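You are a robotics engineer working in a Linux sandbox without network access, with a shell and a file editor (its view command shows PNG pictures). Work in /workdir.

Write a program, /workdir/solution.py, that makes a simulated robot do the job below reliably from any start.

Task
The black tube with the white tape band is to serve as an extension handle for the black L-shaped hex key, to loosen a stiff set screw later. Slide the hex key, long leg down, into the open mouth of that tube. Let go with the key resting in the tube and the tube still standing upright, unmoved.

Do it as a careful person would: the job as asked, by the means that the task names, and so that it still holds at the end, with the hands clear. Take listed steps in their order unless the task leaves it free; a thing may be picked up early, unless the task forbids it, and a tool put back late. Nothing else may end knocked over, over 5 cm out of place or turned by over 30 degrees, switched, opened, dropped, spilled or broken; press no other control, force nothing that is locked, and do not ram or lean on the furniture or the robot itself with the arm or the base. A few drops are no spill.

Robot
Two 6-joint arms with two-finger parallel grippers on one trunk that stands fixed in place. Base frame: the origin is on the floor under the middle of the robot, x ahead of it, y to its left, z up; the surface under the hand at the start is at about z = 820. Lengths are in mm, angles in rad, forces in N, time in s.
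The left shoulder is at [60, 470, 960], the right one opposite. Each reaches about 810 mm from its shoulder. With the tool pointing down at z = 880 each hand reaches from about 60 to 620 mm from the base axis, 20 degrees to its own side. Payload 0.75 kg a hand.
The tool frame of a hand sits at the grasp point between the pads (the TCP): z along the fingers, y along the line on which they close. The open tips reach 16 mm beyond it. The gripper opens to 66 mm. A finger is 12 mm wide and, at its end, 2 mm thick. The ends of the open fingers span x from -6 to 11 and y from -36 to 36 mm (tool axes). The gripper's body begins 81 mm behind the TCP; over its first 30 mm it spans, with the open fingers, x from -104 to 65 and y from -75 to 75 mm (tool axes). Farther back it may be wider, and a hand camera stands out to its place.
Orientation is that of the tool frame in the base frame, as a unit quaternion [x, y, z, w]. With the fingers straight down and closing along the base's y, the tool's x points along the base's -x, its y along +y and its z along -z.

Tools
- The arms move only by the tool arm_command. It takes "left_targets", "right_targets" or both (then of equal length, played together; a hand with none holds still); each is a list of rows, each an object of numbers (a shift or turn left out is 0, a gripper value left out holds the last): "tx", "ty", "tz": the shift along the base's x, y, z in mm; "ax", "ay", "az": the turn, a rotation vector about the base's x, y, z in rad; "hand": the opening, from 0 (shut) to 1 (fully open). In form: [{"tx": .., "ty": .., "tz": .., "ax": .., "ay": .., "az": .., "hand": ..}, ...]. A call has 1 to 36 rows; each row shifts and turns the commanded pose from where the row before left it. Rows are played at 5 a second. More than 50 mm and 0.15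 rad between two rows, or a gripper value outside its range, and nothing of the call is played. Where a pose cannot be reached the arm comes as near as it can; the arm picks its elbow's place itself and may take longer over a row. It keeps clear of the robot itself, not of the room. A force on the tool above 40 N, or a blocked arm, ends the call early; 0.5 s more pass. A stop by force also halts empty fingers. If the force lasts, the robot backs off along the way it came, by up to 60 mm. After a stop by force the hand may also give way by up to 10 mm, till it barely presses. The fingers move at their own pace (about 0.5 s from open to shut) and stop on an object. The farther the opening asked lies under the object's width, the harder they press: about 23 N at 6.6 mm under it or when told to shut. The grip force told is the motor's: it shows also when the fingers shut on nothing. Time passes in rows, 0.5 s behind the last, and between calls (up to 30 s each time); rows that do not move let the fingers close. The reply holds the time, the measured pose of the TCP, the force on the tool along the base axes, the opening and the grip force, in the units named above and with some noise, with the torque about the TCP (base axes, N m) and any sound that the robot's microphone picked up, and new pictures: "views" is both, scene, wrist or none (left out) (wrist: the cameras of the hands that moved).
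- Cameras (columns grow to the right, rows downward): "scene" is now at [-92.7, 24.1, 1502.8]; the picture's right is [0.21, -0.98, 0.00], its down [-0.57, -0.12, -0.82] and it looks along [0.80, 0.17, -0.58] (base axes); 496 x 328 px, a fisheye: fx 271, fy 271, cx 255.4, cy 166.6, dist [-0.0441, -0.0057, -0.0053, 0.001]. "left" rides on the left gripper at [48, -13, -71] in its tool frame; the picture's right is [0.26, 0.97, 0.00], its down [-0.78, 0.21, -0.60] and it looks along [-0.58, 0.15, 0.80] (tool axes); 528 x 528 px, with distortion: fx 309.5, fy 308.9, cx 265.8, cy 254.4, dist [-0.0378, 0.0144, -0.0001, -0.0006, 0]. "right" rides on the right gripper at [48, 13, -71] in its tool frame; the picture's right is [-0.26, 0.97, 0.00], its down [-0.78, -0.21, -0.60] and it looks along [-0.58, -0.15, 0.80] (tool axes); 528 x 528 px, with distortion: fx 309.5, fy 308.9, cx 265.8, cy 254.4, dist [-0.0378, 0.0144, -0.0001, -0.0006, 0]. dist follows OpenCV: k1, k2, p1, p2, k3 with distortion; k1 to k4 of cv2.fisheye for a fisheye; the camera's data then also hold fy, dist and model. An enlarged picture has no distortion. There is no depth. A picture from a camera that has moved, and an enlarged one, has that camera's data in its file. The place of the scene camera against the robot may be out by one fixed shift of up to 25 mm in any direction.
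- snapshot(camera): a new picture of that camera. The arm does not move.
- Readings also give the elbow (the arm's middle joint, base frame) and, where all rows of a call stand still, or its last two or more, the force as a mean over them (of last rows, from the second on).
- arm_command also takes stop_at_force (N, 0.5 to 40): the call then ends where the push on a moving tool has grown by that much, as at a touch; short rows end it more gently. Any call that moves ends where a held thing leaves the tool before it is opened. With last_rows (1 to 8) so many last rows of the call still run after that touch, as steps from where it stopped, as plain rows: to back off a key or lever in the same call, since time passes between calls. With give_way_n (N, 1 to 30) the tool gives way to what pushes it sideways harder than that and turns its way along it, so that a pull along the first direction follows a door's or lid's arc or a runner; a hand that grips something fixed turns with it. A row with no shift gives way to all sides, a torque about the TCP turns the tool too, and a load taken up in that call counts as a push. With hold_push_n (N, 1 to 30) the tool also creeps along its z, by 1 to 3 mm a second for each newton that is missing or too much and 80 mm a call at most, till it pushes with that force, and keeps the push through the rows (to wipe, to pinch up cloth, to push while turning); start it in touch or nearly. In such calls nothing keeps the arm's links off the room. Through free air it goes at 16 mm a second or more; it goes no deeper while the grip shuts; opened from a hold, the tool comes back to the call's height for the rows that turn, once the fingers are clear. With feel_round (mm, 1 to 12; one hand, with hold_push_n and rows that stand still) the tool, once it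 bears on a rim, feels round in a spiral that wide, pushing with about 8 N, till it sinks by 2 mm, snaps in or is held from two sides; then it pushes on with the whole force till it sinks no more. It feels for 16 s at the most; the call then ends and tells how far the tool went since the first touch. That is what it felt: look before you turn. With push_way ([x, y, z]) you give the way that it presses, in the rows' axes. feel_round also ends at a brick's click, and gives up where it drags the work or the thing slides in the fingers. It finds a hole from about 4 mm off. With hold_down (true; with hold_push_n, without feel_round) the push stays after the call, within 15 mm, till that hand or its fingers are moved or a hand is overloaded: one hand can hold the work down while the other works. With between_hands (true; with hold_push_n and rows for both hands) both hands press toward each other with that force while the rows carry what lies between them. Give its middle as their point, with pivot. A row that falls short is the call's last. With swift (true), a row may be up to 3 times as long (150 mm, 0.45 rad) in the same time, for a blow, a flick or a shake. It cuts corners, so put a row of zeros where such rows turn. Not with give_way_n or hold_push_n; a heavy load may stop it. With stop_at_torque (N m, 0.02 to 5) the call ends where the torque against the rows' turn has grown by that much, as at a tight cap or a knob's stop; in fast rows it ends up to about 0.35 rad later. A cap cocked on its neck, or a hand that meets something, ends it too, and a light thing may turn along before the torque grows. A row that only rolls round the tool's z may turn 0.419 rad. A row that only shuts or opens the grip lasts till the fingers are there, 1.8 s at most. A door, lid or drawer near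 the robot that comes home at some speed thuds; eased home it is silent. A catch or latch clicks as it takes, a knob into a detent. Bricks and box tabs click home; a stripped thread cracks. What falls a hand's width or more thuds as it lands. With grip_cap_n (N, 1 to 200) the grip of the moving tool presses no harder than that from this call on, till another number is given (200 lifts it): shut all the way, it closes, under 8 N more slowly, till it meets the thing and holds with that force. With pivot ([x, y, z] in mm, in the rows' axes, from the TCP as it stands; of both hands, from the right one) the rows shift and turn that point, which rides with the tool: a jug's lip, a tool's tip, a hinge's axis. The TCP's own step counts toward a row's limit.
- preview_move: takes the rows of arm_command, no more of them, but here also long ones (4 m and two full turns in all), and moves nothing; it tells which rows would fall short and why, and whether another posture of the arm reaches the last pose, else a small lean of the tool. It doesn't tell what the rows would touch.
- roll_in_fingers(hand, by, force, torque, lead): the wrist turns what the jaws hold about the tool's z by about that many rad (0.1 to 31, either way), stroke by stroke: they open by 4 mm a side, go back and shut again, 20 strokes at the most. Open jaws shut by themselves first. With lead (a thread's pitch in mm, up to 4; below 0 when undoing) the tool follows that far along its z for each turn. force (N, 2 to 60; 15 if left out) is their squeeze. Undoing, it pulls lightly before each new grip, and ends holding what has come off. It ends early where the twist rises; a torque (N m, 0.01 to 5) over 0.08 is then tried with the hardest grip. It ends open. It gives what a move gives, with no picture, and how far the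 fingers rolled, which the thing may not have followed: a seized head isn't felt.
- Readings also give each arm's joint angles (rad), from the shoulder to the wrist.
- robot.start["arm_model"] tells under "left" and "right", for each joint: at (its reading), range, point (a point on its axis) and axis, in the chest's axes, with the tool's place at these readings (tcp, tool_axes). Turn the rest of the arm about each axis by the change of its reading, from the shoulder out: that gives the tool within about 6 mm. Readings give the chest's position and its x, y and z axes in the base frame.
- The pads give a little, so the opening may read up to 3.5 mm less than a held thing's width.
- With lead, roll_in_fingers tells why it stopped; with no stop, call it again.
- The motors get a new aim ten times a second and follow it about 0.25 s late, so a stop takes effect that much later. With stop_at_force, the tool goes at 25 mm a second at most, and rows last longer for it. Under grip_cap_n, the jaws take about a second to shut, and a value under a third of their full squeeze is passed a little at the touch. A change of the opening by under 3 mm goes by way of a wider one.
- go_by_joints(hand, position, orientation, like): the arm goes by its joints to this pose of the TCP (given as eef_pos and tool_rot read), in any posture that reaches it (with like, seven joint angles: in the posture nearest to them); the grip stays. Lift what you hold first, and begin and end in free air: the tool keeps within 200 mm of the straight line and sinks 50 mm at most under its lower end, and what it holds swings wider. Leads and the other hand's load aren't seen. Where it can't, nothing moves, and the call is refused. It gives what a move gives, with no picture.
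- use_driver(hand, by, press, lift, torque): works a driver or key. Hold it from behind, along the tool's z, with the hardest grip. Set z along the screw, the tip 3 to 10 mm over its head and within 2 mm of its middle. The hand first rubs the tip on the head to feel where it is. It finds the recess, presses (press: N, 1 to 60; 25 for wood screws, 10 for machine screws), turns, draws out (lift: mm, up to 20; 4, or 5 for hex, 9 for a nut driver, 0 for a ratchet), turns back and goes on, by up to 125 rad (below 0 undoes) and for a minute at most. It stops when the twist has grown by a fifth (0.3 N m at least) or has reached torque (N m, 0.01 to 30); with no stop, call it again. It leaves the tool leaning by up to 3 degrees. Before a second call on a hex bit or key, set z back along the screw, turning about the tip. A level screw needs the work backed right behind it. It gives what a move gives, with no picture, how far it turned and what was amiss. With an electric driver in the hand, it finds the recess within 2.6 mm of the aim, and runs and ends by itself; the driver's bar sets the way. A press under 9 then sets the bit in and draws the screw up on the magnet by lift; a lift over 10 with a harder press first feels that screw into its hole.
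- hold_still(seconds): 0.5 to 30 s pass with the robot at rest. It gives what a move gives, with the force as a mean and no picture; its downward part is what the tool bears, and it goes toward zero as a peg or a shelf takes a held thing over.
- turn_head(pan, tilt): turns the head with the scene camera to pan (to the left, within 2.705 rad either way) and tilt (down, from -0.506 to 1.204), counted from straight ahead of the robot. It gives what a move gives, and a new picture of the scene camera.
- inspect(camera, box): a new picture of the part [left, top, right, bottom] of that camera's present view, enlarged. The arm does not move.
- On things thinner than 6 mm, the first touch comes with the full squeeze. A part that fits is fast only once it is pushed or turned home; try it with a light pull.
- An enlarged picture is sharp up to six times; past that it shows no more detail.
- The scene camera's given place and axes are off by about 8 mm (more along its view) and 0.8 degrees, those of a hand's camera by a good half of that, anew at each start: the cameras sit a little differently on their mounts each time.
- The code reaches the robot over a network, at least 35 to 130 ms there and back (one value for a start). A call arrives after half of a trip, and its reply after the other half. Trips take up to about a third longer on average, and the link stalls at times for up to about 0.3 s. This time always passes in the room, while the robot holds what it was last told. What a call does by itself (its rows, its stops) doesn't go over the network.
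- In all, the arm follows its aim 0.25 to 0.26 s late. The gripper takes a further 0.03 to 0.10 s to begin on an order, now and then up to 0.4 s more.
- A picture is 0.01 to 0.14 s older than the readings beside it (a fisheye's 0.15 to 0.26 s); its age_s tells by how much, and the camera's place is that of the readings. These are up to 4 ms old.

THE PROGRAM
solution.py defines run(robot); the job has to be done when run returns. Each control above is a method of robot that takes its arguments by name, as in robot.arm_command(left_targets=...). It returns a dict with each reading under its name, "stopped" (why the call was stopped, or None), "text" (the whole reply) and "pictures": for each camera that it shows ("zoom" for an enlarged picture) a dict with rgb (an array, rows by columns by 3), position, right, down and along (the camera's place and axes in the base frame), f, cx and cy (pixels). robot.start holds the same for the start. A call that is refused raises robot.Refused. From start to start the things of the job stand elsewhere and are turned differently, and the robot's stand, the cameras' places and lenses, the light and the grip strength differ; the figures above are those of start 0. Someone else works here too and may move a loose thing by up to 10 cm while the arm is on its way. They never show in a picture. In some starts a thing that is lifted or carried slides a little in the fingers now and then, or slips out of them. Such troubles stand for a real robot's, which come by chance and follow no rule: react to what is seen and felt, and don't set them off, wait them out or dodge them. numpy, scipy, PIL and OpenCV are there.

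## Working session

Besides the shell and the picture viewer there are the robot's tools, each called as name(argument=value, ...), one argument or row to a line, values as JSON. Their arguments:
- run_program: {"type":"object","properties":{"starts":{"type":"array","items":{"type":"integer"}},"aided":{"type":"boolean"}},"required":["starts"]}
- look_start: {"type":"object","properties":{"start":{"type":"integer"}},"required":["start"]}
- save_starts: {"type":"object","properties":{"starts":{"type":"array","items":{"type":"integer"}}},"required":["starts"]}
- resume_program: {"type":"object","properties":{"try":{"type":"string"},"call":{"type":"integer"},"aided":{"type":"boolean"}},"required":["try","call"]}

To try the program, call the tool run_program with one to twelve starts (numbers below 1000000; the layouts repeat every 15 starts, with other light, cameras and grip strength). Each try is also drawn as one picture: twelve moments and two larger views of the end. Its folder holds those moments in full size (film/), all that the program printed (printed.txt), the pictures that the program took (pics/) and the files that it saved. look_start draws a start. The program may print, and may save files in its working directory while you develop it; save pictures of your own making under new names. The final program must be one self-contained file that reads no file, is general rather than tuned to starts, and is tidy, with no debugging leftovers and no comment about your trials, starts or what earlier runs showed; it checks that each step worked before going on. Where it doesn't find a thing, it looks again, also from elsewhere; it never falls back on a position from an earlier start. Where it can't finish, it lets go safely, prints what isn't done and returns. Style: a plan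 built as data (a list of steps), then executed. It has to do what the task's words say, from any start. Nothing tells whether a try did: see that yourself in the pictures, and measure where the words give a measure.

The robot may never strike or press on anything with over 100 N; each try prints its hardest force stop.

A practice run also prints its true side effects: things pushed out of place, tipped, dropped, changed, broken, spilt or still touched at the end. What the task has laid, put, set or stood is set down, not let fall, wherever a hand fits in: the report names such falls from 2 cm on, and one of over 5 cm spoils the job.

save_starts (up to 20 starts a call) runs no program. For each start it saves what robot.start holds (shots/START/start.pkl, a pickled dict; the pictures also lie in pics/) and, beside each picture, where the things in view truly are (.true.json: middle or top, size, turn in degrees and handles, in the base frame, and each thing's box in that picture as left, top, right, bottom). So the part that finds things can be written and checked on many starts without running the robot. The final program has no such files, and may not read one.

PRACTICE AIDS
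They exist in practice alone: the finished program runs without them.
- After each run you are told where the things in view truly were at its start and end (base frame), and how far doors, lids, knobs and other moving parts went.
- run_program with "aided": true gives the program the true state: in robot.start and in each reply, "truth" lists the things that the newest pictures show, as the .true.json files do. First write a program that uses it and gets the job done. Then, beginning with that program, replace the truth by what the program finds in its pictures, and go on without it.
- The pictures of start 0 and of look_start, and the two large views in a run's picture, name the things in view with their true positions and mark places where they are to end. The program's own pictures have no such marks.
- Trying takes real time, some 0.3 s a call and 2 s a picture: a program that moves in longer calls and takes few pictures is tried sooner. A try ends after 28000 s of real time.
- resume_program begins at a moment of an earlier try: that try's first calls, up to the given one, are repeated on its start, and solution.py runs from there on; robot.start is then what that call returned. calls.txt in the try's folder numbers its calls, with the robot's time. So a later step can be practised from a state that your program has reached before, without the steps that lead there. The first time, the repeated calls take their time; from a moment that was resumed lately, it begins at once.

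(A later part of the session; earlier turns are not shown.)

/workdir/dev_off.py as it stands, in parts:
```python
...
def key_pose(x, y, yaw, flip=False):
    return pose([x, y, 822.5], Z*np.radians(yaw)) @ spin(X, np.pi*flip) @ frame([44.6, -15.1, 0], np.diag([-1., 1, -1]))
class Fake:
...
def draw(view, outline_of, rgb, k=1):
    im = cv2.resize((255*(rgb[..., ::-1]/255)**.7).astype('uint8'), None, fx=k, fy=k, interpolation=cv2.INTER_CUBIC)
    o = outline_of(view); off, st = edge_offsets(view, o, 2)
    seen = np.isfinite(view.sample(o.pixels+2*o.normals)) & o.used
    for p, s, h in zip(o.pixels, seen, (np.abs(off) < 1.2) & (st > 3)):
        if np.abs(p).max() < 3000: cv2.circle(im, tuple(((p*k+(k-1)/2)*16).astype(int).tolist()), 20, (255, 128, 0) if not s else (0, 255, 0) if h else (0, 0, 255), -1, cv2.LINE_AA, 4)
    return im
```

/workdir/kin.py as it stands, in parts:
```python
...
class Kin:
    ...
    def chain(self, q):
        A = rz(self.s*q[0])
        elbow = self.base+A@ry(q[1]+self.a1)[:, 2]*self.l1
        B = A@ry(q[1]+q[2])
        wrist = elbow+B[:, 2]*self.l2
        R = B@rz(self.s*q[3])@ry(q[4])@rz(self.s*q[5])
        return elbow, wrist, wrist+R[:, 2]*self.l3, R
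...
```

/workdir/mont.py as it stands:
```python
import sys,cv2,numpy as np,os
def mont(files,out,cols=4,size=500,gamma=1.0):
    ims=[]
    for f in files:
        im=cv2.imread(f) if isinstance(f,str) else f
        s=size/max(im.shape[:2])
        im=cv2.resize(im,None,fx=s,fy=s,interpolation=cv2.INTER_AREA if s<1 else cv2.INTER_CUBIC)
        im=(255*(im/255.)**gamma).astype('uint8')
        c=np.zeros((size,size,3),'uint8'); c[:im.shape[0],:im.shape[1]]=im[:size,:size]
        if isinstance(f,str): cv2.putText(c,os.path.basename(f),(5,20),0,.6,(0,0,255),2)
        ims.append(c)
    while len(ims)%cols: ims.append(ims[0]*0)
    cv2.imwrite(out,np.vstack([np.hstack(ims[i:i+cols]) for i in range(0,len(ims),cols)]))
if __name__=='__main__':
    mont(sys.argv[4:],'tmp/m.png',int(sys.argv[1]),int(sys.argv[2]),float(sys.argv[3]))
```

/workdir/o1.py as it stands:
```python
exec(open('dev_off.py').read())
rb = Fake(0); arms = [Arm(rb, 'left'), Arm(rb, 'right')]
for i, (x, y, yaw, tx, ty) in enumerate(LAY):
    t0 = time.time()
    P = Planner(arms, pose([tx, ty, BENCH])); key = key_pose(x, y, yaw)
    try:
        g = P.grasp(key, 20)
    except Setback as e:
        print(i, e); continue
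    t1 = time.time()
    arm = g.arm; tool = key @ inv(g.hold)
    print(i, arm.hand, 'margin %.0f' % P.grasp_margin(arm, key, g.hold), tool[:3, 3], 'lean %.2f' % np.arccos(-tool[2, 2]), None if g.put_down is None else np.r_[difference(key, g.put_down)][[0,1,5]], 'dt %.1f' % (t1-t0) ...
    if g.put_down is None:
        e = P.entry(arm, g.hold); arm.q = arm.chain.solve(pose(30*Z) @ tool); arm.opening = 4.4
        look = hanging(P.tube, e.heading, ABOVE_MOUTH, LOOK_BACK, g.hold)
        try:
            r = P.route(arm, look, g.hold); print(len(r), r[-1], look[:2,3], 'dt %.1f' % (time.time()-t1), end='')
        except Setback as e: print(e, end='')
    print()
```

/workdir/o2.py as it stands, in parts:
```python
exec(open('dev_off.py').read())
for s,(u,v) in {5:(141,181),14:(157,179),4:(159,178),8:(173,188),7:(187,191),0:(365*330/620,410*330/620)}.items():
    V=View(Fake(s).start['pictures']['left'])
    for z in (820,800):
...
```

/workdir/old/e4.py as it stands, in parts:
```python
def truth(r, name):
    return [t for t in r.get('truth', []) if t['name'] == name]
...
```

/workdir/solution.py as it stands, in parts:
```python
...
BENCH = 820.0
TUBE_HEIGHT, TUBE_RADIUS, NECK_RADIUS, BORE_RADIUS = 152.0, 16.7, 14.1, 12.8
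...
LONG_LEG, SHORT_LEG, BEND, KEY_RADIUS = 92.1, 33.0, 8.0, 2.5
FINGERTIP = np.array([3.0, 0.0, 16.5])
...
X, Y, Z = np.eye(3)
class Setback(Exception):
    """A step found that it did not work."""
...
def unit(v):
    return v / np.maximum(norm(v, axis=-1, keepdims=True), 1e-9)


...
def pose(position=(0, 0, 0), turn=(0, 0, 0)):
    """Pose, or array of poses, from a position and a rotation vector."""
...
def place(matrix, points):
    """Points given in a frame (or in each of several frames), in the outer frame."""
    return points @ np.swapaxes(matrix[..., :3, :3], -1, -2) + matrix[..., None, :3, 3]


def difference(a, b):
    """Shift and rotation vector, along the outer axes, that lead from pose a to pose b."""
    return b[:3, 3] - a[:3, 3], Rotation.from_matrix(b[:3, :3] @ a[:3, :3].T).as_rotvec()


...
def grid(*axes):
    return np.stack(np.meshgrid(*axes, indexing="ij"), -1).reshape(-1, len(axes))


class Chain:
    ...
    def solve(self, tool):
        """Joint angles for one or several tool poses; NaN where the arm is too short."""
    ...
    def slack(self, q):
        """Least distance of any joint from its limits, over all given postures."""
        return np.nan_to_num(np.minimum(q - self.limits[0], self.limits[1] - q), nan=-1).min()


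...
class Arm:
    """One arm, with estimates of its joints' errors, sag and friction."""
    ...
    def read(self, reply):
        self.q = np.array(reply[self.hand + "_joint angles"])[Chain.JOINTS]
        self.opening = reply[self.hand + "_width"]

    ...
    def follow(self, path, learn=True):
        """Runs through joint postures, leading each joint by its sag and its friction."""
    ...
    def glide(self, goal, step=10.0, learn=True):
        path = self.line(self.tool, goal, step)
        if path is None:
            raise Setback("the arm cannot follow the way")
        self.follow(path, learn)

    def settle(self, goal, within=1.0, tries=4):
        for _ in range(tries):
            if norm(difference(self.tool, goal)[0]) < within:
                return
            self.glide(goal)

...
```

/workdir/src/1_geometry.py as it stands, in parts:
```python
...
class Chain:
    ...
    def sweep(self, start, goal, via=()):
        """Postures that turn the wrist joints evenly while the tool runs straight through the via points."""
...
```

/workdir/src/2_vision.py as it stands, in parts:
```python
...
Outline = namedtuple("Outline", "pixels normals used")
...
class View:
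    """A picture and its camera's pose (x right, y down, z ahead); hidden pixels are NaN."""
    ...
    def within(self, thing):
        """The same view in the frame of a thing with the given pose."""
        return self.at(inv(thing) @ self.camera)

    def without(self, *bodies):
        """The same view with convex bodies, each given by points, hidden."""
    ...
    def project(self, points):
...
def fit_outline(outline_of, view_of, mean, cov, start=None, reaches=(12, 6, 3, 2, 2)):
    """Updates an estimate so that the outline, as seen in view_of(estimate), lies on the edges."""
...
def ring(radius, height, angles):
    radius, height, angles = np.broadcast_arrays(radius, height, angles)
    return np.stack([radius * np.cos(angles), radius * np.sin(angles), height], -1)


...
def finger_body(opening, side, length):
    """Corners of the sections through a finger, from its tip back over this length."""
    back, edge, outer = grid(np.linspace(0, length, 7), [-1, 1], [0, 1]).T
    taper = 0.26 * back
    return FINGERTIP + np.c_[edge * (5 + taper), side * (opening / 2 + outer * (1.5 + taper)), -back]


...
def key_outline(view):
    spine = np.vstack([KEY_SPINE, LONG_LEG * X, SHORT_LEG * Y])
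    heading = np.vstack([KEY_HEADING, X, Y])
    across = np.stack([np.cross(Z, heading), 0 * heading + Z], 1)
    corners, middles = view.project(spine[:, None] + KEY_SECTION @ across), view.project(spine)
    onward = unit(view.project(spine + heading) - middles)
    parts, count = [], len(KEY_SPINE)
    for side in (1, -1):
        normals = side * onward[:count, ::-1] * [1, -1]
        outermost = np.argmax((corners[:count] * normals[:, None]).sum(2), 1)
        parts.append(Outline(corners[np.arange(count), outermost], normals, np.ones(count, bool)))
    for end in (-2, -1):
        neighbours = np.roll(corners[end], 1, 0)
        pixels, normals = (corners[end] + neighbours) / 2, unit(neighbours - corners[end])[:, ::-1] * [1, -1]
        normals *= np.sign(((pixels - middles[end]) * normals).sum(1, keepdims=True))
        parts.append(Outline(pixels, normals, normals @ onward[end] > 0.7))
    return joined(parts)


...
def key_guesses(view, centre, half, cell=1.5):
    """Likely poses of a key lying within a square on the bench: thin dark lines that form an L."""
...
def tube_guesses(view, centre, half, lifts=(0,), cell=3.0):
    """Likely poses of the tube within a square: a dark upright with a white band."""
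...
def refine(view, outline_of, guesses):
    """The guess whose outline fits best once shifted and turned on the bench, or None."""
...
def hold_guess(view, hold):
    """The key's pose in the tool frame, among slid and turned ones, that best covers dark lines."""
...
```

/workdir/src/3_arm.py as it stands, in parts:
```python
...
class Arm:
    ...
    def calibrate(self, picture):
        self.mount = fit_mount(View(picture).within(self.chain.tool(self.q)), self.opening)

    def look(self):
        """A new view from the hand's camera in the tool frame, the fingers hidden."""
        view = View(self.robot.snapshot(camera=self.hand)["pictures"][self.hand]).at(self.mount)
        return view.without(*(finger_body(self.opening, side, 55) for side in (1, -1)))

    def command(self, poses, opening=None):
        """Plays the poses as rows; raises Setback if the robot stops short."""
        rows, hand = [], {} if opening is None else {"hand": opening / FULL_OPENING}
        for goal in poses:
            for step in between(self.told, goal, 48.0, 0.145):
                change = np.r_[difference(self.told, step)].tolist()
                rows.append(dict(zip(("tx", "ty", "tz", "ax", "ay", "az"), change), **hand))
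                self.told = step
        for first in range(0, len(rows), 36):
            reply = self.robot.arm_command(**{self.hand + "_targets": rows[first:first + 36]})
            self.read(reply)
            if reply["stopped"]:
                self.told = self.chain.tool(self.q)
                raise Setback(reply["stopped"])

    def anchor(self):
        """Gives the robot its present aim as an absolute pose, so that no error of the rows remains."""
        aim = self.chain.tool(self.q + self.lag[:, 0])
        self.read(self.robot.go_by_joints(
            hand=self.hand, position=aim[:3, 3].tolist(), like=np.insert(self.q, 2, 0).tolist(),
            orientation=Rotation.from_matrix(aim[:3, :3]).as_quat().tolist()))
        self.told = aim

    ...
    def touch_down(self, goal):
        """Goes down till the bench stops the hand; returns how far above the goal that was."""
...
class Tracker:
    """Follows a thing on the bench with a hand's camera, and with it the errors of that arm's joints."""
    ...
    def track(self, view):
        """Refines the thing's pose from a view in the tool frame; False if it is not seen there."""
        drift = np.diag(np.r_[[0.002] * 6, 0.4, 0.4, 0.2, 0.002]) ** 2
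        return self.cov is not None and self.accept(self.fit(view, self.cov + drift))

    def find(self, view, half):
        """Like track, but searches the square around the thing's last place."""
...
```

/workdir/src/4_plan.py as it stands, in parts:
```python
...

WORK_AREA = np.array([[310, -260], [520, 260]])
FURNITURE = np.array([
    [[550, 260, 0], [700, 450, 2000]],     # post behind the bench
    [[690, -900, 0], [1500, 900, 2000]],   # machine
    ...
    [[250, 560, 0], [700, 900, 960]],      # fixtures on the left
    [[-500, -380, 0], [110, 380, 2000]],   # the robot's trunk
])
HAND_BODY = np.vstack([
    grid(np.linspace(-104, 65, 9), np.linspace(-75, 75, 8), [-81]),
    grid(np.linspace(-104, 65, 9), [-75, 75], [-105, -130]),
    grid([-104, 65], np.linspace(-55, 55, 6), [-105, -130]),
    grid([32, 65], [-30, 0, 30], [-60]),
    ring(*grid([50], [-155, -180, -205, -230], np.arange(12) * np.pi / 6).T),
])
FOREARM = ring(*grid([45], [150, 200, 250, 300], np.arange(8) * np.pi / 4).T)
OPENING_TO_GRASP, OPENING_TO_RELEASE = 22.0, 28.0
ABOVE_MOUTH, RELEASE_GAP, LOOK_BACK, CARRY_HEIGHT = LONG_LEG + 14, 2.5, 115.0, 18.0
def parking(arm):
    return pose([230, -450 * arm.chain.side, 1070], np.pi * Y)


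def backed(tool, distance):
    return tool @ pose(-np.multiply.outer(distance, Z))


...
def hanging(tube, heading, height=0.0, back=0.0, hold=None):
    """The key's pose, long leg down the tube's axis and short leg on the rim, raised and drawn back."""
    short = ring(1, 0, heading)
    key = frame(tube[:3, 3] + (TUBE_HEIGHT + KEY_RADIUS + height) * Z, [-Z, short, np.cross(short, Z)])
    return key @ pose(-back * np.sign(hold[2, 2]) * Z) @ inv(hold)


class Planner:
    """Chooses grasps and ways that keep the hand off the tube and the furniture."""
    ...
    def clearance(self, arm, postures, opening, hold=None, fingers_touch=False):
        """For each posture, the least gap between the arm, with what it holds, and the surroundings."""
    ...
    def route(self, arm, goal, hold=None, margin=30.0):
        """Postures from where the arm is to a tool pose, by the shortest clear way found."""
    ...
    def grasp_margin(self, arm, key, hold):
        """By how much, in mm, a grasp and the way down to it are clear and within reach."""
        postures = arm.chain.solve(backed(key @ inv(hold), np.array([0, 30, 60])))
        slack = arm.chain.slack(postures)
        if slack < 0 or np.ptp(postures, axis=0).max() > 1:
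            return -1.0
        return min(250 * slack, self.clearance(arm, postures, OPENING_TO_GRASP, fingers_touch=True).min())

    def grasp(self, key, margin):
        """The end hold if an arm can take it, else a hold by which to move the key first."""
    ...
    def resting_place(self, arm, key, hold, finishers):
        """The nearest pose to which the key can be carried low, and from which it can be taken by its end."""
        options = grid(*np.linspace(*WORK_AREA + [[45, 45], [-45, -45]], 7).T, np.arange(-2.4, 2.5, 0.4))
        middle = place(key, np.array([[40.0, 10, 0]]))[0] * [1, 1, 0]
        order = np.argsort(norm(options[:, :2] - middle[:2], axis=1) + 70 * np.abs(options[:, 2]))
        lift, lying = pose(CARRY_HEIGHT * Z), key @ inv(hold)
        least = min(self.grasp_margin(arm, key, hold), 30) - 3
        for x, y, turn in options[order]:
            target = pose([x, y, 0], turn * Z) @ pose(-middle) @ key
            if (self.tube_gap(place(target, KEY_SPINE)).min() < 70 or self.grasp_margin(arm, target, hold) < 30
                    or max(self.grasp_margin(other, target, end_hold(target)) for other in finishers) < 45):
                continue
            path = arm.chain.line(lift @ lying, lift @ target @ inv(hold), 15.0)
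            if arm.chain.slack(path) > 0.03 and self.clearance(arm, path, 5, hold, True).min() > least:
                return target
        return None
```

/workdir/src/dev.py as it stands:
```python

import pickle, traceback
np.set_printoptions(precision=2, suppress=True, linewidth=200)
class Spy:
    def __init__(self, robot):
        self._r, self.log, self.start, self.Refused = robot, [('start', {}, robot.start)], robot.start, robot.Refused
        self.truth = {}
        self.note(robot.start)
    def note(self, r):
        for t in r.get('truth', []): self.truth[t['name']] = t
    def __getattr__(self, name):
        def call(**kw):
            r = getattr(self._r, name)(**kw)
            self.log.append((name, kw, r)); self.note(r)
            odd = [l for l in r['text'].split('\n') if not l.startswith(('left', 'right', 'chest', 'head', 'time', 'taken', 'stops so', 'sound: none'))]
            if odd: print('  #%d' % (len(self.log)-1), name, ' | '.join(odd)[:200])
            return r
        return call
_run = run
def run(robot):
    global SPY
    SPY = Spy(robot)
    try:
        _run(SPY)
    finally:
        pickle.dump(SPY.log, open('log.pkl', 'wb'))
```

View /workdir/tmp/m.png

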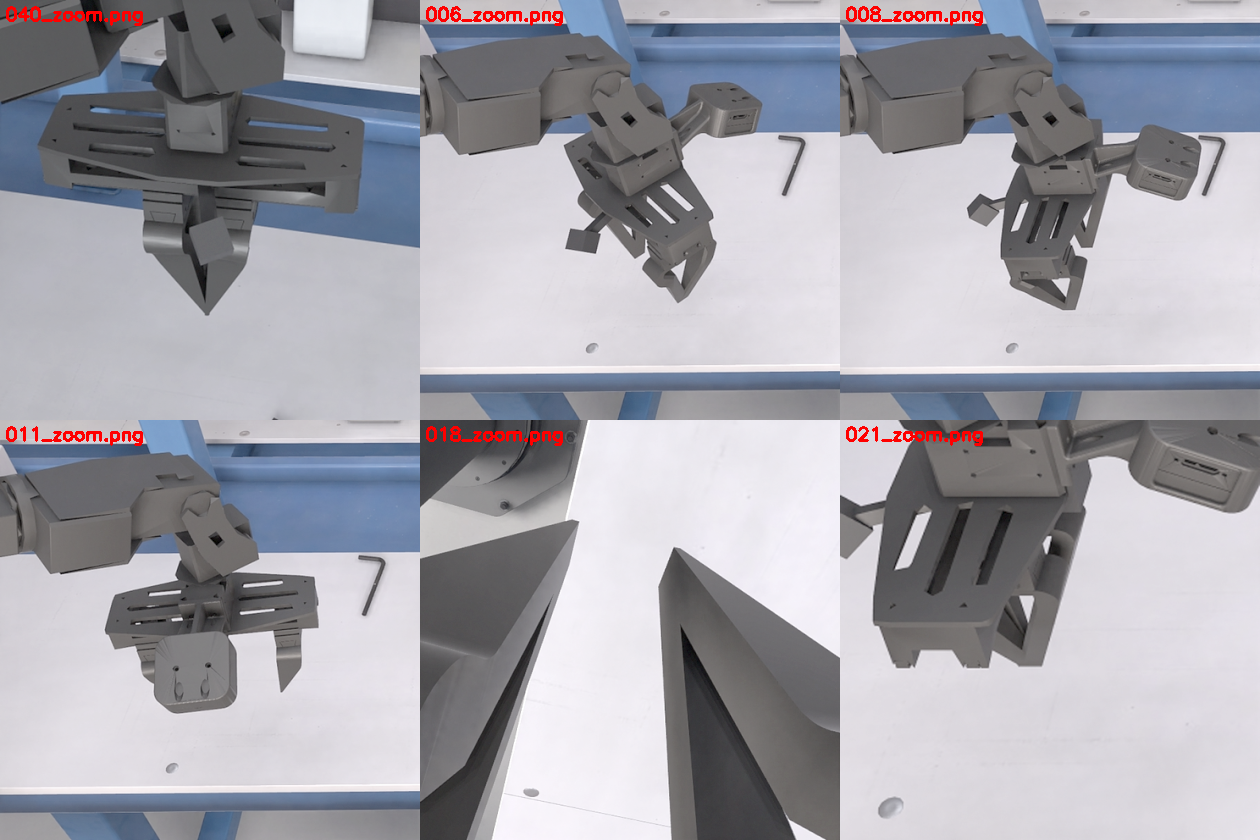

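```bash
cd /workdir && python - <<'EOF'
p='/workdir/src/4_plan.py'
s=open(p).read()
a=s.index('HAND_BODY = np.vstack(['); b=s.index('FOREARM =')
s=s[:a]+'''HAND_BODY = np.vstack([
    grid(np.linspace(-36, 36, 5), np.linspace(-75, 75, 9), [-81, -112]),          # finger rail
    grid(np.linspace(-118, -45, 5), np.linspace(-28, 28, 4), [-95, -125, -160]),  # housing
    grid([36, 52, 68], np.linspace(-28, 28, 4), [-60, -95]),                      # camera
    ring(*grid([50], [-140, -170, -200, -230], np.arange(12) * np.pi / 6).T),     # wrist
])
'''+s[b:]
s=s.replace("[[550, 260, 0], [700, 450, 2000]],","[[590, 230, 0], [700, 405, 2000]],")
open(p,'w').write(s)
EOF
cat > src/5_steps.py <<'EOF'

# ---------------------------------------------------------------- the job

class Job:
    """The steps of the job, and what is known between them."""

    def __init__(self, robot):
        self.robot = robot
        self.arms = [Arm(robot, "left"), Arm(robot, "right")]
        for arm in self.arms:
            arm.calibrate(robot.start["pictures"][arm.hand])
        self.head = View(robot.start["pictures"]["scene"])
        self.head_shift = np.zeros(3)
        self.tube = self.key = None
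        self.arm = self.hold = self.put_down = self.heading = self.tracker = None

    @property
    def planner(self):
        return Planner(self.arms, self.tube)

    # Looking

    def head_view(self, centre, half):
        """An enlarged picture from the head of a square on the bench, and of what stands on it."""
        corners = np.r_[centre[:2], BENCH] + grid([-half, half], [-half, half], [0, 0.6 * TUBE_HEIGHT])
        pixels = self.head.project(corners - self.head_shift)
        size = np.array(self.head.grey.shape[::-1])
        box = np.r_[pixels.min(0).clip(0, size - 20), pixels.max(0).clip(20, size)].round().astype(int)
        view = View(self.robot.inspect(camera="scene", box=box.tolist())["pictures"]["zoom"])
        return view.at(pose(self.head_shift) @ view.camera)

    def spot_tube(self, view, centre, half):
        return refine(view, tube_outline, tube_guesses(view, centre, half))

    def spot_key(self, view, centre, half):
        if self.tube is not None:
            view = view.without(place(self.tube, TUBE_BODY))
        return refine(view, key_outline, key_guesses(view, centre, half))

    def watch_tube(self):
        """Looks for the tube from the head; True if it now stands elsewhere."""
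        centre = self.tube[:3, 3]
        tube = self.spot_tube(self.head_view(centre, 140), centre, 140)
        moved = tube is not None and norm(tube[:3, 3] - centre) > 20
        if moved:
            self.tube = tube
        return moved

    def measure_hold(self):
        """Measures how the key sits in the fingers; returns how far its tip has moved there."""
        view, grip = self.arm.look(), pose(FINGERTIP - KEY_RADIUS * Z)

        def fit_from(hold):
            def slid(x):
                return grip @ pose(x[:3], x[3:]) @ inv(grip) @ hold

            fit = fit_outline(key_outline, lambda x: view.within(slid(x)), np.zeros(6),
                              np.diag([2, 0.4, 0.8, 0.06, 0.06, 0.02]) ** 2, reaches=(8, 4, 2, 2))
            return fit, slid(fit.mean)

        if not self.arm.holds_key:
            raise Setback("the key is not in the fingers")
        fit, hold = fit_from(self.hold)
        if fit.share < 0.7:
            fit, hold = max((fit, hold), fit_from(hold_guess(view, self.hold)), key=lambda pair: pair[0].hits)
        if fit.share < 0.4:
            raise Setback("the key is not seen in the fingers")
        moved = norm(place(hold - self.hold, LONG_LEG * X[None]))
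        self.hold = hold
        dbg('hold', self, view, fit, moved)
        return view.without(*(place(hold, leg) for leg in KEY_LEGS)), moved

    # Steps

    def clear_view(self):
        for arm in self.arms:
            if self.tube is None:
                arm.glide(pose((1080 - arm.tool[2, 3]) * Z) @ arm.tool, 40.0, learn=False)
                arm.glide(parking(arm), 40.0, learn=False)
                arm.anchor()
            elif norm(difference(arm.tool, parking(arm))[0]) > 30:
                arm.follow(self.planner.route(arm, parking(arm)))

    def find_things(self):
        self.head = View(self.robot.turn_head(pan=0.1, tilt=0.85)["pictures"]["scene"])
        tube, self.key = None, None
        tiles = [(self.head_view(centre, 230), centre) for centre in np.array([[430, 190], [430, -130]])]
        for view, centre in tiles:
            tube = self.spot_tube(view, centre, 230) if tube is None else tube
        if tube is None:
            raise Setback("the tube was not found")
        self.tube = tube
        for view, centre in tiles:
            self.key = self.spot_key(view, centre, 230) if self.key is None else self.key
        if self.key is None:
            raise Setback("the key was not found")
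        dbg('found', self)

    def hover(self):
        for _ in range(5):
            arm, self.hold, self.put_down = self.planner.grasp(self.key, 22)
            if self.arm not in (None, arm):
                self.clear_view()
            self.arm, expected = arm, self.key
            heights = backed(self.key @ inv(self.hold), np.array([170, 140, 110, 85, 60]))
            above = next(tool for tool in heights if arm.chain.slack(arm.chain.solve(tool)) > 0.05 or
                         tool is heights[-1])
            arm.follow(self.planner.route(arm, above))
            self.watch_tube()
            from_head = self.spot_key(self.head_view(self.key[:3, 3], 170), self.key[:3, 3], 170)
            self.tracker = Tracker(arm, self.key if from_head is None else from_head, key_outline, key_guesses)
            if self.tracker.find(arm.look(), 150):
                if from_head is not None:
                    shift = difference(from_head, self.tracker.thing)[0] * [1, 1, 0]
                    self.head_shift, self.tube = self.head_shift + shift, pose(shift) @ self.tube
            elif from_head is None:
                raise Setback("the key is not where it was seen")
            self.key = self.tracker.thing
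            dbg('hover', self, from_head)
            shift, turn = difference(expected, self.key)
            if (self.tracker.cov is not None and norm(shift) < 45 and norm(turn) < 0.3
                    and self.planner.grasp_margin(arm, self.key, self.hold) > (5 if self.put_down is not None else 14)):
                return
        raise Setback("the hand did not get over the key")

    def take_key(self):
        arm = self.arm
        arm.follow(self.planner.route(arm, backed(self.key @ inv(self.hold), 60), margin=15))
        arm.grip(OPENING_TO_GRASP)
        for height in (30, 8, 0):
            view = arm.look()
            if not (self.tracker.track(view) or self.tracker.find(view, 60)):
                raise Setback("the key is not under the hand")
            shift, turn = difference(self.key, self.tracker.thing)
            self.key = self.tracker.thing
            dbg('take', self, height)
            if norm(shift) > 15 or norm(turn) > 0.2:
                raise Setback("the key has been moved")
            if height:
                arm.settle(backed(self.key @ inv(self.hold), height), 1.5 if height < 10 else 4.0)
        height = arm.touch_down(self.key @ inv(self.hold))
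        dbg('touch', self, height)
        if height > 3:
            raise Setback("a finger stands on the key")
        arm.grip(0)
        arm.glide(pose(CARRY_HEIGHT * Z) @ arm.tool, 6.0)
        if not arm.holds_key:
            raise Setback("the fingers missed the key")

    def shift_key(self):
        if self.put_down is None:
            return None
        self.lay_down(self.put_down)
        return "hover over the key"

    def lay_down(self, key):
        arm, tool = self.arm, key @ inv(self.hold)
        arm.glide(pose(CARRY_HEIGHT * Z) @ tool, 20.0)
        arm.glide(pose(5 * Z) @ tool, 6.0)
        arm.touch_down(tool)
        arm.grip(OPENING_TO_GRASP)
        arm.glide(backed(tool, 60), 15.0)
        self.key = key

    def turn_key(self):
        arm = self.arm
        arm.glide(pose(25 * Z) @ arm.tool, 10.0)
        self.measure_hold()
        for _ in range(4):
            entry = self.planner.entry(arm, self.hold)
            if entry is None:
                raise Setback("the key cannot be lowered into the tube in this hold")
            self.heading = entry.heading
            arm.follow(self.planner.route(arm, self.over_mouth(ABOVE_MOUTH, LOOK_BACK), self.hold))
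            tube_moved = self.watch_tube()
            view, slid = self.measure_hold()
            if not tube_moved and slid < 12:
                self.tracker = Tracker(arm, self.tube, tube_outline,
                                       lambda *where: tube_guesses(*where, lifts=np.arange(-15, 16, 5)))
                if not self.tracker.find(view, 45):
                    raise Setback("the tube is not seen from the hand")
                self.tube = self.tracker.thing
                dbg('tube', self, view)
                return
        raise Setback("the key did not get in front of the tube")

    def over_mouth(self, height, back=0.0):
        return hanging(self.tube, self.heading, height, back, self.hold)

    def steer(self, height, back=0.0, within=2.0):
        self.arm.settle(self.over_mouth(height, back), within)
        view, slid = self.measure_hold()
        seen = self.tracker.track(view)
        self.tube = self.tracker.thing
        dbg('tube', self, view, height, back, seen)
        return seen

    def aim(self):
        for height, back in [(ABOVE_MOUTH, LOOK_BACK), (ABOVE_MOUTH, 75)]:
            if not self.steer(height, back, 4.0):
                raise Setback("the tube was lost from sight")
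        self.steer(ABOVE_MOUTH)

    def lower(self):
        for height in (94, 82, 68, 54, 40, 25, 10, RELEASE_GAP):
            self.steer(height)

    def let_go(self):
        self.arm.grip(OPENING_TO_RELEASE)
        self.arm.glide(backed(self.arm.tool, 70), 8.0)
        self.arm.look()


PLAN = [
    ("clear the view", Job.clear_view),
    ("find the tube and the key", Job.find_things),
    ("hover over the key", Job.hover),
    ("take the key", Job.take_key),
    ("shift the key if it lies awkwardly", Job.shift_key),
    ("turn the long leg down", Job.turn_key),
    ("aim at the mouth", Job.aim),
    ("slide the key in", Job.lower),
    ("let go", Job.let_go),
]


def run(robot):
    job, names, index = Job(robot), [name for name, _ in PLAN], 0
    while index < len(PLAN):
        name, step = PLAN[index]
        back_to = step(job)
        index = names.index(back_to) if back_to else index + 1

EOF
cat >> src/dev.py <<'EOF'

def true_key():
    t = SPY.truth.get('hex key')
    return None if t is None else t
def dbg(what, job, *a):
    n = len(SPY.log)-1
    tk, tt = SPY.truth.get('hex key'), SPY.truth.get('white-taped tube')
    mid = lambda T: place(T, np.array([[44.6, 15.1, 0]]))[0]
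    if what == 'found':
        print(n, 'found key', mid(job.key), 'tube', job.tube[:2, 3], 'true', tk and tk['centre'], tt and tt['centre'])
    if what == 'hover':
        print(n, 'hover', job.arm.hand, 'direct' if job.put_down is None else 'shift', 'head' if a[0] is not None else 'NOHEAD', 'hand' if job.tracker.cov is not None else 'NOHAND', mid(job.key)[:2].round(), 'tube', job.tube[:2, 3].round(), 'true', tk and tk['centre'][:2])
    if what == 'take' and a[0] == 0:
        print(n, 'take err', difference(job.key @ inv(job.hold), job.arm.tool)[0], 'off', np.degrees(job.arm.offset).round(1))
    if what == 'touch':
        print(n, 'touch', place(inv(job.key @ inv(job.hold)) @ job.arm.tool, FINGERTIP[None])[0]-FINGERTIP)
    if what == 'hold':
        job.last_hold = 'hold %.2f/%d tip %s' % (a[1].share, a[1].hits, place(job.hold, LONG_LEG*X[None])[0].round(1))
        SPY.log.append(('hold', dict(view=a[0].camera, hold=job.hold, opening=job.arm.opening), {}))
        if job.heading is None: print(n, job.last_hold, job.hold[:3, 3])
    if what == 'tube':
        key = job.arm.tool @ job.hold
        est = (mid(key)-job.tube[:3, 3])
        tr = np.array(tk['centre'])-np.r_[tt['centre'][:2], BENCH] if tk and tt else 0*est
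        tip = place(key, LONG_LEG*X[None])[0]-job.tube[:3, 3]
        print(n, '%s' % (np.round(a[1:3]) if len(a) > 1 else 'first'), a[3] if len(a) > 3 else '', job.last_hold, 'tip', tip[:2].round(1), 'est-true', (est-tr).round(1), 'tilt', tk and tk['tilt'])
        SPY.log.append(('tube', dict(view=a[0].camera, tube=inv(job.arm.tool) @ job.tube, hold=job.hold, opening=job.arm.opening), {}))
EOF
cat > build.sh <<'EOF'
#!/bin/sh
cd /workdir && cat src/[1-5]_*.py src/dev.py > solution.py
EOF
chmod +x build.sh; ./build.sh; python o1.py 2>/dev/null | cut -c1-120
```

```text
0 left margin 76 [392.66  93.13 836.5 ] lean 0.00 None dt 0.2 27 [ 0.56  0.34  1.72  1.95  0.97 -0.61] [442.01  47.06] d
1 left margin 76 [435.19 104.19 836.5 ] lean 0.00 None dt 0.2 28 [ 0.63  0.53  1.41  1.64  1.39 -0.37] [368.19   5.65] d
2 left margin 69 [303.11 143.15 836.5 ] lean nan None dt 0.3 18 [ 0.39  0.22  1.92  1.79  1.24 -0.6 ] [408. 126.] dt 0.1
3 left margin 76 [417.53 276.95 836.5 ] lean 0.00 None dt 0.2 26 [ 0.69  0.4   1.63  2.02  0.85 -0.63] [424.01  -8.94] d
4 left margin 76 [427.93 224.52 836.5 ] lean 0.00 None dt 0.2 37 [ 1.09  0.3   1.79 -2.12  0.83 -2.41] [432.71  33.79] d
5 the key cannot be taken where it lies
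6 left margin 76 [304.12  67.61 836.5 ] lean 0.00 None dt 0.2 24 [ 0.74  0.51  1.44  2.1   0.67 -0.64] [462.76 -45.11] d
7 left margin 46 [346.84 129.09 836.5 ] lean nan [-19.33  77.33  -0.  ] dt 0.7 
8 left margin 54 [467.67 170.66 836.5 ] lean 0.00 None dt 0.2 16 [ 0.46  0.26  1.86  1.72  1.33 -0.56] [375.75 100.56] d
9 left margin 44 [505.71 138.09 836.5 ] lean 0.00 [-94.75   2.09  -0.  ] dt 0.4 
10 left margin 63 [425.09 279.78 836.5 ] lean 0.00 None dt 0.2 32 [ 0.68  0.49  1.47  1.96  0.84 -0.55] [451.01 -25.94] 
11 left margin 76 [314.05 151.53 836.5 ] lean 0.00 None dt 0.2 24 [ 0.55  0.18  1.97  2.35  0.75 -0.93] [469.67 107.85] 
12 left margin 37 [474.02 105.31 836.5 ] lean 0.00 None dt 0.1 26 [ 0.76  0.52  1.42  1.99  0.76 -0.56] [435.01 -58.94] 
13 left margin 39 [489.63  93.31 835.44] lean 0.50 [-7.68 85.31 -0.  ] dt 0.3 
14 left margin 45 [324.2  195.97 836.5 ] lean 0.00 None dt 0.1 23 [ 0.26  0.15  2.01  1.62  1.5  -0.59] [365.75 182.56] 
```

run_program(
  starts=[1,2],
  aided=true,
)

```text
start 1: the program crashed; ended at 73 s after 62 calls; force stops 0; side effects: hex key is still touched; hex key does not stay where it was left; picture: runs/010_start1/film.png
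truly, at the start (base frame, mm): hex key middle [396.0, 77.0, 822.0], turned 14.0 degrees; short tube top [285.0, -98.0, 831.0], turned -88.0 degrees; white-taped tube middle [285.0, -98.0, 896.0], turned -88.0 degrees
truly, at the end (base frame, mm): hex key middle [300.0, -101.0, 958.0], turned -108.0 degrees; short tube top [285.0, -98.0, 831.0], turned -88.0 degrees; white-taped tube middle [285.0, -98.0, 896.0], turned -88.0 degrees; gauge plunger middle [550.0, -550.0, 1096.0], slid to -0.0 (shut 0.0, open 45.0); red cap middle [561.0, -692.0, 987.0], turned -90.0 degrees; check scale middle [335.0, -780.0, 829.0], turned -90.0 degrees
truly, parts that move: reset button slides from 0 (shut) to 4 (open) mm: -0 at the start, -0 to -0 on the way, -0 at the end; cycle button slides from 0 (shut) to 4 (open) mm: -0 at the start, -0 to -0 on the way, -0 at the end; fill button slides from 0 (shut) to 4 (open) mm: -0 at the start, -0 to -0 on the way, -0 at the end; emergency stop button slides from 0 (shut) to 8 (open) mm: 0 at the start, 0 to 0 on the way, 0 at the end; head up button slides from 0 (shut) to 4 (open) mm: -0 at the start, -0 to -0 on the way, -0 at the end; gauge plunger slides from 0 (shut) to 45 (open) mm: -0 at the start, -0 to -0 on the way, -0 at the end
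  #8 inspect 2.48 times; it has an f, cx and cy of its own
  #9 inspect 2.39 times; it has an f, cx and cy of its own
9 found key [388.57  78.68 822.5 ] tube [282.98 -94.08] true [396.0, 77.0, 822.0] [285.0, -98.0, 896.0]
  #11 inspect 3.73 times; it has an f, cx and cy of its own
  #12 inspect 3.60 times; it has an f, cx and cy of its own
13 hover left direct head hand [397.  70.] tube [ 292. -104.] true [396.0, 77.0]
22 take err [0.41 0.05 8.54] off [ 0.2 -0.1  0.  -1.8  1.6 -0. ]
23 touch [-0.21 -0.45 -1.19]
28 hold 1.00/76 tip [32.  92.3 18.7] [32.65  0.27 14.96]
  #31 inspect 3.73 times; it has an f, cx and cy of its own
  #35 inspect 3.73 times; it has an f, cx and cy of its own
37 first  hold 0.90/76 tip [33.  89.9 34.2] tip [ 56.1 101.5] est-true [0.3 2.8 1.6] tilt 90
41 [106. 115.] True hold 0.90/76 tip [33.  89.9 34.4] tip [ 48.7 105.3] est-true [-0.   1.8  1.3] tilt 89
46 [106.  75.] True hold 0.90/76 tip [33.  89.9 34.8] tip [32.7 66.9] est-true [0.9 1.5 1.4] tilt 89
50 [106.   0.] False hold 0.81/68 tip [33.9 80.8 58.7] tip [-10.8 -22.6] est-true [0.  0.8 1.1] tilt 105
57 [94.  0.] True hold 0.80/68 tip [30.5 76.9 67.3] tip [ -0.4 -11.7] est-true [-1.2 -4.2  0.5] tilt 90
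61 [82.  0.] True hold 0.66/56 tip [30.9 77.7 66.1] tip [1.9 0.3] est-true [-0.6 -3.4 -0.9] tilt 85
68 [68.  0.] True hold 0.61/52 tip [31.3 79.  64.2] tip [0.5 1. ] est-true [-0.9 -2.6 -2.3] tilt 86
74 [54.  0.] True hold 0.58/49 tip [31.4 79.3 64.1] tip [-1.4  0.1] est-true [-0.4 -3.5 -3.1] tilt 88
79 [40.  0.] True hold 0.50/42 tip [31.7 79.5 63.7] tip [0.2 0.9] est-true [-1.1 -3.7 -2.7] tilt 88
Traceback (most recent call last):
  File "solution.py", line 1023, in run
    _run(SPY)
    ~~~~^^^^^
  File "solution.py", line 997, in run
    back_to = step(job)
  File "solution.py", line 972, in lower
    self.steer(height)
    ~~~~~~~~~~^^^^^^^^
  File "solution.py", line 958, in steer
    view, slid = self.measure_hold()
                 ~~~~~~~~~~~~~~~~~^^
  File "solution.py", line 833, in measure_hold
    raise Setback("the key is not seen in the fingers")
<run_path>.Setback: the key is not seen in the fingers

start 2: the program crashed; ended at 11 s after 9 calls; force stops 0; side effects: none; picture: runs/010_start2/film.png
truly, at the start (base frame, mm): hex key middle [343.0, 117.0, 822.0], turned 126.0 degrees; short tube top [376.0, -3.0, 831.0], turned -70.0 degrees; white-taped tube middle [376.0, -3.0, 896.0], turned -70.0 degrees
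truly, at the end (base frame, mm): hex key middle [343.0, 117.0, 822.0], turned 126.0 degrees; short tube top [376.0, -3.0, 831.0], turned -70.0 degrees; red cap middle [361.0, 629.0, 830.0], turned -90.0 degrees; red cap middle [361.0, 675.0, 830.0], turned -90.0 degrees; red cap middle [408.0, 655.0, 830.0], turned -90.0 degrees; cap tray middle [385.0, 675.0, 829.0], turned -90.0 degrees; gauge plunger middle [600.0, -500.0, 1096.0], slid to -0.0 (shut 0.0, open 45.0); red cap middle [361.0, 721.0, 830.0], turned -90.0 degrees; red cap middle [408.0, 701.0, 830.0], turned -90.0 degrees; check scale middle [385.0, -730.0, 829.0], turned -90.0 degrees; check scale tare button middle [299.0, -785.0, 839.0], slid to -0.0 (shut 0.0, open 2.0); red cap middle [611.0, -642.0, 987.0], turned -90.0 degrees
truly, parts that move: reset button slides from 0 (shut) to 4 (open) mm: -0 at the start, -0 to -0 on the way, -0 at the end; gauge plunger slides from 0 (shut) to 45 (open) mm: -0 at the start, -0 to -0 on the way, -0 at the end; check scale tare button slides from 0 (shut) to 2 (open) mm: -0 at the start, -0 to -0 on the way, -0 at the end
  #8 inspect 2.50 times; it has an f, cx and cy of its own
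  #9 inspect 2.39 times; it has an f, cx and cy of its own
9 found key [357.36 135.72 822.5 ] tube [389.05  13.2 ] true [343.0, 117.0, 822.0] [376.0, -3.0, 896.0]
Traceback (most recent call last):
  File "solution.py", line 1023, in run
    _run(SPY)
    ~~~~^^^^^
  File "solution.py", line 997, in run
    back_to = step(job)
  File "solution.py", line 874, in hover
    arm.follow(self.planner.route(arm, above))
               ~~~~~~~~~~~~~~~~~~^^^^^^^^^^^^
  File "solution.py", line 699, in route
    raise Setback("no clear way was found")
<run_path>.Setback: no clear way was found
```

```bash
cd /workdir && cat > viewlog.py <<'EOF'
exec(open('dev_off.py').read())
from mont import mont
run, picks = sys.argv[1], sys.argv[2:]
log = pickle.load(open(f'runs/{run}/log.pkl', 'rb'))
ims = []; pic = None
for i, (name, kw, r) in enumerate(log):
    if name == 'snapshot': pic = r['pictures'][kw['camera']]; n = i
    if name == 'tube':
        v = View(pic).at(kw['view']).without(*(finger_body(kw['opening'], s, 55) for s in (1, -1)))
        a = draw(v.within(kw['hold']), key_outline, pic['rgb'])
        b = draw(v.without(*(place(kw['hold'], l) for l in KEY_LEGS)).within(kw['tube']), tube_outline, (255*(a[..., ::-1]/255)**(1/.7)).astype('uint8'))
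        cv2.putText(b, '%d w%.1f' % (n, kw['opening']), (5, 520), 0, .7, (0, 255, 255), 2)
        ims.append(b[:400])
if picks: ims = [ims[int(p)] for p in picks]
while len(ims) % 3: ims.append(ims[0]*0)
cv2.imwrite('tmp/m.png', np.vstack([np.hstack(ims[i:i+3]) for i in range(0, len(ims), 3)]))
print([(i, r['left_width'], r['left_grasp_force']) for i, (n, k, r) in enumerate(log) if n == 'arm_command'][8:])
EOF
python viewlog.py 010_start1 0 2 3 4 6 8; wc -l src/*.py
```

```text
[(18, 22.2, 0.0), (20, 22.2, 0.0), (21, 22.2, 0.0), (23, 22.1, 0.1), (24, 22.0, 0.0), (25, 4.5, 33.3), (26, 4.5, 32.8), (27, 4.5, 32.9), (30, 4.4, 33.0), (34, 4.4, 32.4), (39, 4.4, 32.8), (43, 4.4, 32.9), (44, 4.4, 32.5), (48, 3.9, 32.9), (52, 3.9, 33.1), (53, 3.9, 32.7), (54, 3.9, 33.1), (55, 3.9, 32.7), (59, 3.9, 33.2), (63, 3.9, 32.9), (64, 3.9, 33.0), (65, 3.9, 32.8), (66, 3.9, 32.9), (70, 3.9, 32.7), (71, 3.9, 32.9), (72, 3.9, 33.0), (76, 3.9, 33.4), (77, 3.9, 33.3), (81, 3.9, 33.3)]
  152 src/1_geometry.py
  290 src/2_vision.py
  159 src/3_arm.py
  165 src/4_plan.py
  233 src/5_steps.py
   53 src/dev.py
   17 src/t_hyst.py
   25 src/t_move.py
 1094 total
```

View /workdir/tmp/m.png

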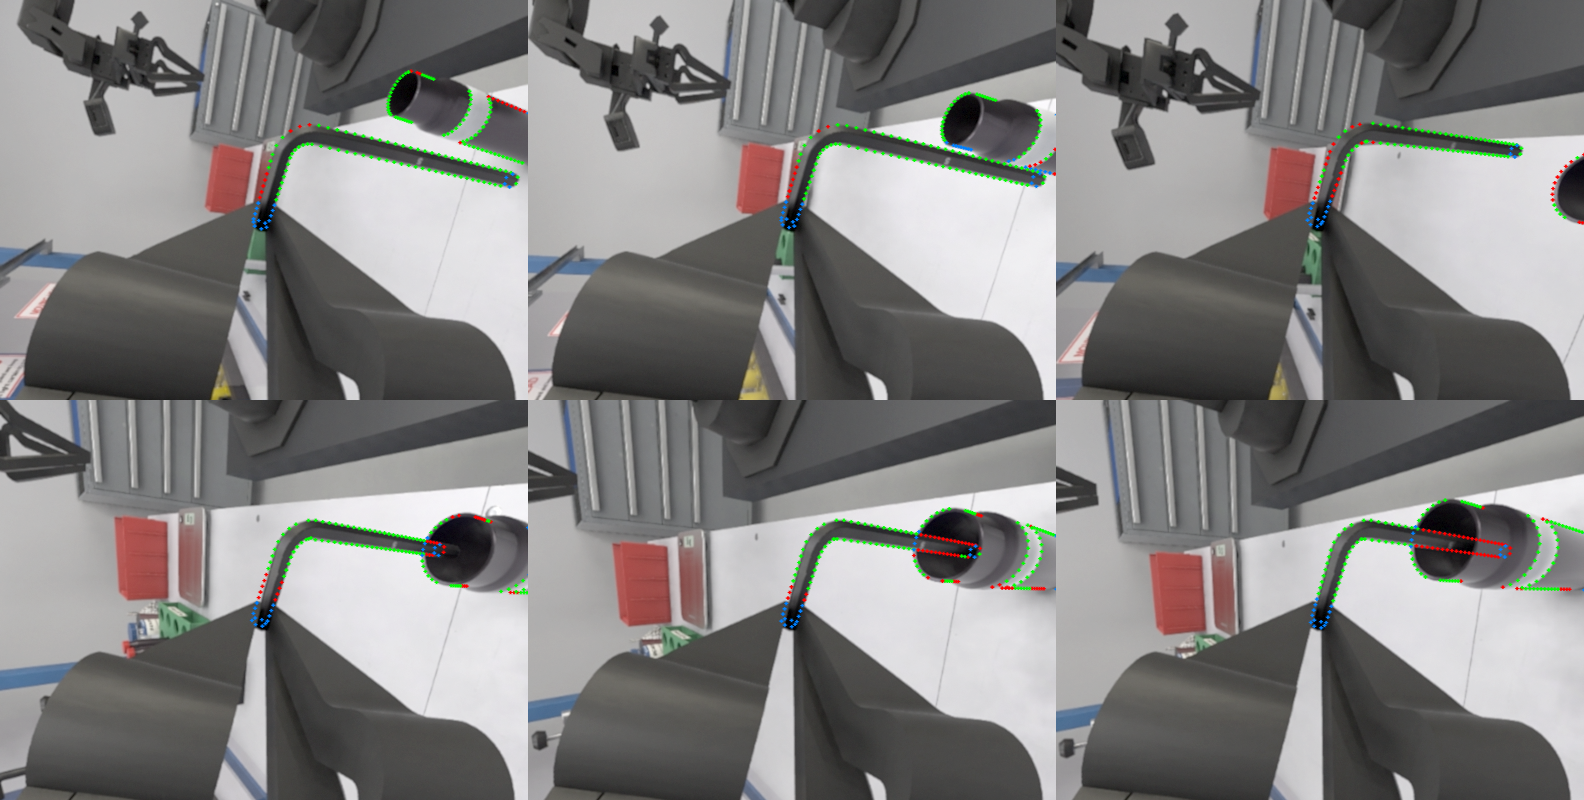

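```bash
cd /workdir && cat > o3.py <<'EOF'
exec(open('dev_off.py').read())
rb = Fake(2); arms = [Arm(rb, 'left'), Arm(rb, 'right')]
arm=arms[0]; arm.q=arm.chain.solve(parking(arm)); arm.opening=66
P=Planner(arms,pose([389,13,820])); key=key_pose(357,135.7,126); g=P.grasp(key,22)
goal=backed(key@inv(g.hold),170); end=arm.chain.solve(goal); print(arm.q,end)
path=arm.chain.sweep(arm.q,end)
print(path[::3]); print(arm.chain.tool(path)[::3,:3,3]); print(P.clearance(arm,path,66), arm.chain.slack(path))
log = pickle.load(open('runs/010_start2/log.pkl', 'rb'))
for n,k,r in log[1:7]: print(n, r['left_joint angles'], r['right_joint angles'], r['left_eef_pos'])
EOF
python o3.py
```

```text
[ 0.12 -0.62  2.09 -0.    1.68  0.12] [ 0.88  0.15  1.56 -0.    1.43 -1.64]
[[ 0.2  -0.59  2.08 -0.    1.66  0.02]
 [ 0.42 -0.47  2.04 -0.    1.62 -0.27]
 [ 0.57 -0.33  1.97 -0.    1.58 -0.57]
 [ 0.69 -0.2   1.87 -0.    1.54 -0.86]
 [ 0.77 -0.06  1.76 -0.    1.5  -1.15]
 [ 0.84  0.07  1.64 -0.    1.46 -1.44]]
[[ 234.84  433.99 1066.47]
 [ 249.36  385.97 1055.89]
 [ 263.88  337.94 1045.31]
 [ 278.4   289.92 1034.72]
 [ 292.91  241.89 1024.14]
 [ 307.43  193.87 1013.56]]
[35.9  33.4  29.13 21.83 13.37  9.16 15.83 23.09 30.   36.54 42.71 48.53 54.02 59.21 64.11 68.76 73.17 77.38] 0.23718401418587054
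arm_command [0.864, 0.023, 0.0, 1.449, 0.0, 1.658, 0.862] [1.056, 0.286, 0.0, 1.213, 0.0, 1.653, 1.056] [298.4, 190.8, 1088.7]
arm_command [0.099, -0.661, 0.0, 2.072, 0.012, 1.691, 0.099] [1.056, 0.286, 0.0, 1.213, 0.0, 1.653, 1.056] [225.8, 451.0, 1081.5]
go_by_joints [0.099, -0.67, 0.0, 2.073, 0.01, 1.693, 0.101] [1.056, 0.286, 0.0, 1.213, 0.0, 1.653, 1.056] [224.3, 451.3, 1082.3]
arm_command [0.101, -0.67, 0.0, 2.073, 0.01, 1.693, 0.101] [1.056, 0.286, 0.0, 1.1, 0.002, 1.747, 1.056] [224.3, 451.3, 1082.4]
arm_command [0.101, -0.67, 0.0, 2.073, 0.01, 1.693, 0.101] [0.112, -0.654, 0.0, 2.065, 0.016, 1.698, 0.112] [224.3, 451.3, 1082.8]
go_by_joints [0.099, -0.672, 0.0, 2.073, 0.012, 1.693, 0.101] [0.103, -0.66, 0.0, 2.066, 0.017, 1.7, 0.108] [224.1, 451.1, 1082.9]
```

```bash
cd /workdir && python - <<'EOF'
import re
def sub(p, a, b, n=1):
    s=open(p).read(); assert s.count(a)>=1, a; open(p,'w').write(s.replace(a,b))
sub('src/4_plan.py', "    [[-500, -380, 0], [110, 380, 2000]],   # the robot's trunk\n", "    [[-500, -600, 0], [110, 600, 960]],    # the robot's trunk\n    [[-500, -150, 0], [40, 150, 2000]],    # its head\n")
sub('src/4_plan.py', "pose([230, -450 * arm.chain.side, 1070]", "pose([260, -450 * arm.chain.side, 1070]")
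sub('src/4_plan.py', "[[310, -260], [520, 260]]", "[[310, -280], [520, 370]]")
sub('src/4_plan.py', """options = grid(*np.linspace(*WORK_AREA + [[45, 45], [-45, -45]], 7).T, np.arange(-2.4, 2.5, 0.4))""",
"""options = grid(*(np.arange(low + 45, high - 44, 40) for low, high in WORK_AREA.T), np.arange(-2.4, 2.5, 0.4))""")
sub('src/2_vision.py', """        neighbours = np.roll(corners[end], 1, 0)
        pixels, normals = (corners[end] + neighbours) / 2, unit(neighbours - corners[end])[:, ::-1] * [1, -1]
        normals *= np.sign(((pixels - middles[end]) * normals).sum(1, keepdims=True))
        parts.append(Outline(pixels, normals, normals @ onward[end] > 0.7))
""", """        sides = np.roll(corners[end], 1, 0) - corners[end]
        normals = unit(sides)[:, ::-1] * [1, -1]
        normals *= np.sign(((corners[end] - middles[end]) * normals).sum(1, keepdims=True))
        parts += [Outline(corners[end] + share * sides, normals, normals @ onward[end] > 0.6)
                  for share in (0.25, 0.5, 0.75)]
""")
sub('src/dev.py', "'taken', 'stops so',", "'taken', 'stops so', '1.', '2.', '3.', '4.', '5.', '6.', '7.', '8.',")
EOF
cat > src/t_slip.py <<'EOF'
def run(robot):
    job = Job(robot); names = [n for n, _ in PLAN]; index = 0
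    while index < 5:
        back_to = PLAN[index][1](job)
        index = names.index(back_to) if back_to else index + 1
    arm = job.arm
    def note(tag):
        job.measure_hold()
        h = job.hold; k = SPY.truth['hex key']; key = arm.tool @ h
        print(tag, 't%.0f' % [r for n, _, r in SPY.log if 'time_s' in r][-1]['time_s'], 'w', arm.opening, job.last_hold[5:12], 'corner', h[:3, 3].round(1), 'roll %.1f pivot %.1f' % (np.degrees(np.arcsin(h[2, 0])), np.degrees(np.arctan2(h[2, 1], -h[0, 1]))), 'tilt %.0f' % np.degrees(np.arccos(-key[2, 2])), k['tilt'])
    job.heading = 0
    try:
        for i in range(3):
            arm.glide(pose(15*Z) @ arm.tool); note('lift')
        job.heading = job.planner.entry(arm, job.hold).heading
        arm.follow(job.planner.route(arm, job.over_mouth(ABOVE_MOUTH, LOOK_BACK), job.hold)); note('turned')
        T = arm.tool
        for i in range(9):
            for d in (40, 0, 40, 0): arm.glide(pose(d*Z) @ T, 8.)
            note('w')
    except Setback as e:
        print('setback', e, SPY.truth['hex key'])
EOF
python o1.py 2>/dev/null | grep -v None | cut -c1-120; cat src/[1-5]_*.py src/t_slip.py src/dev.py > solution.py
```

```text
5 left margin 35 [472.72 238.83 836.5 ] lean 0.00 [-1.36 91.96  0.4 ] dt 0.4 
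7 left margin 46 [346.84 129.09 836.5 ] lean nan [-17.73  83.64   0.4 ] dt 0.3 
9 left margin 44 [505.71 138.09 836.5 ] lean 0.00 [-111.46   39.81    0.4 ] dt 0.5 
13 left margin 39 [489.63  93.31 835.44] lean 0.50 [ -7.68 106.97  -0.  ] dt 0.5 
```

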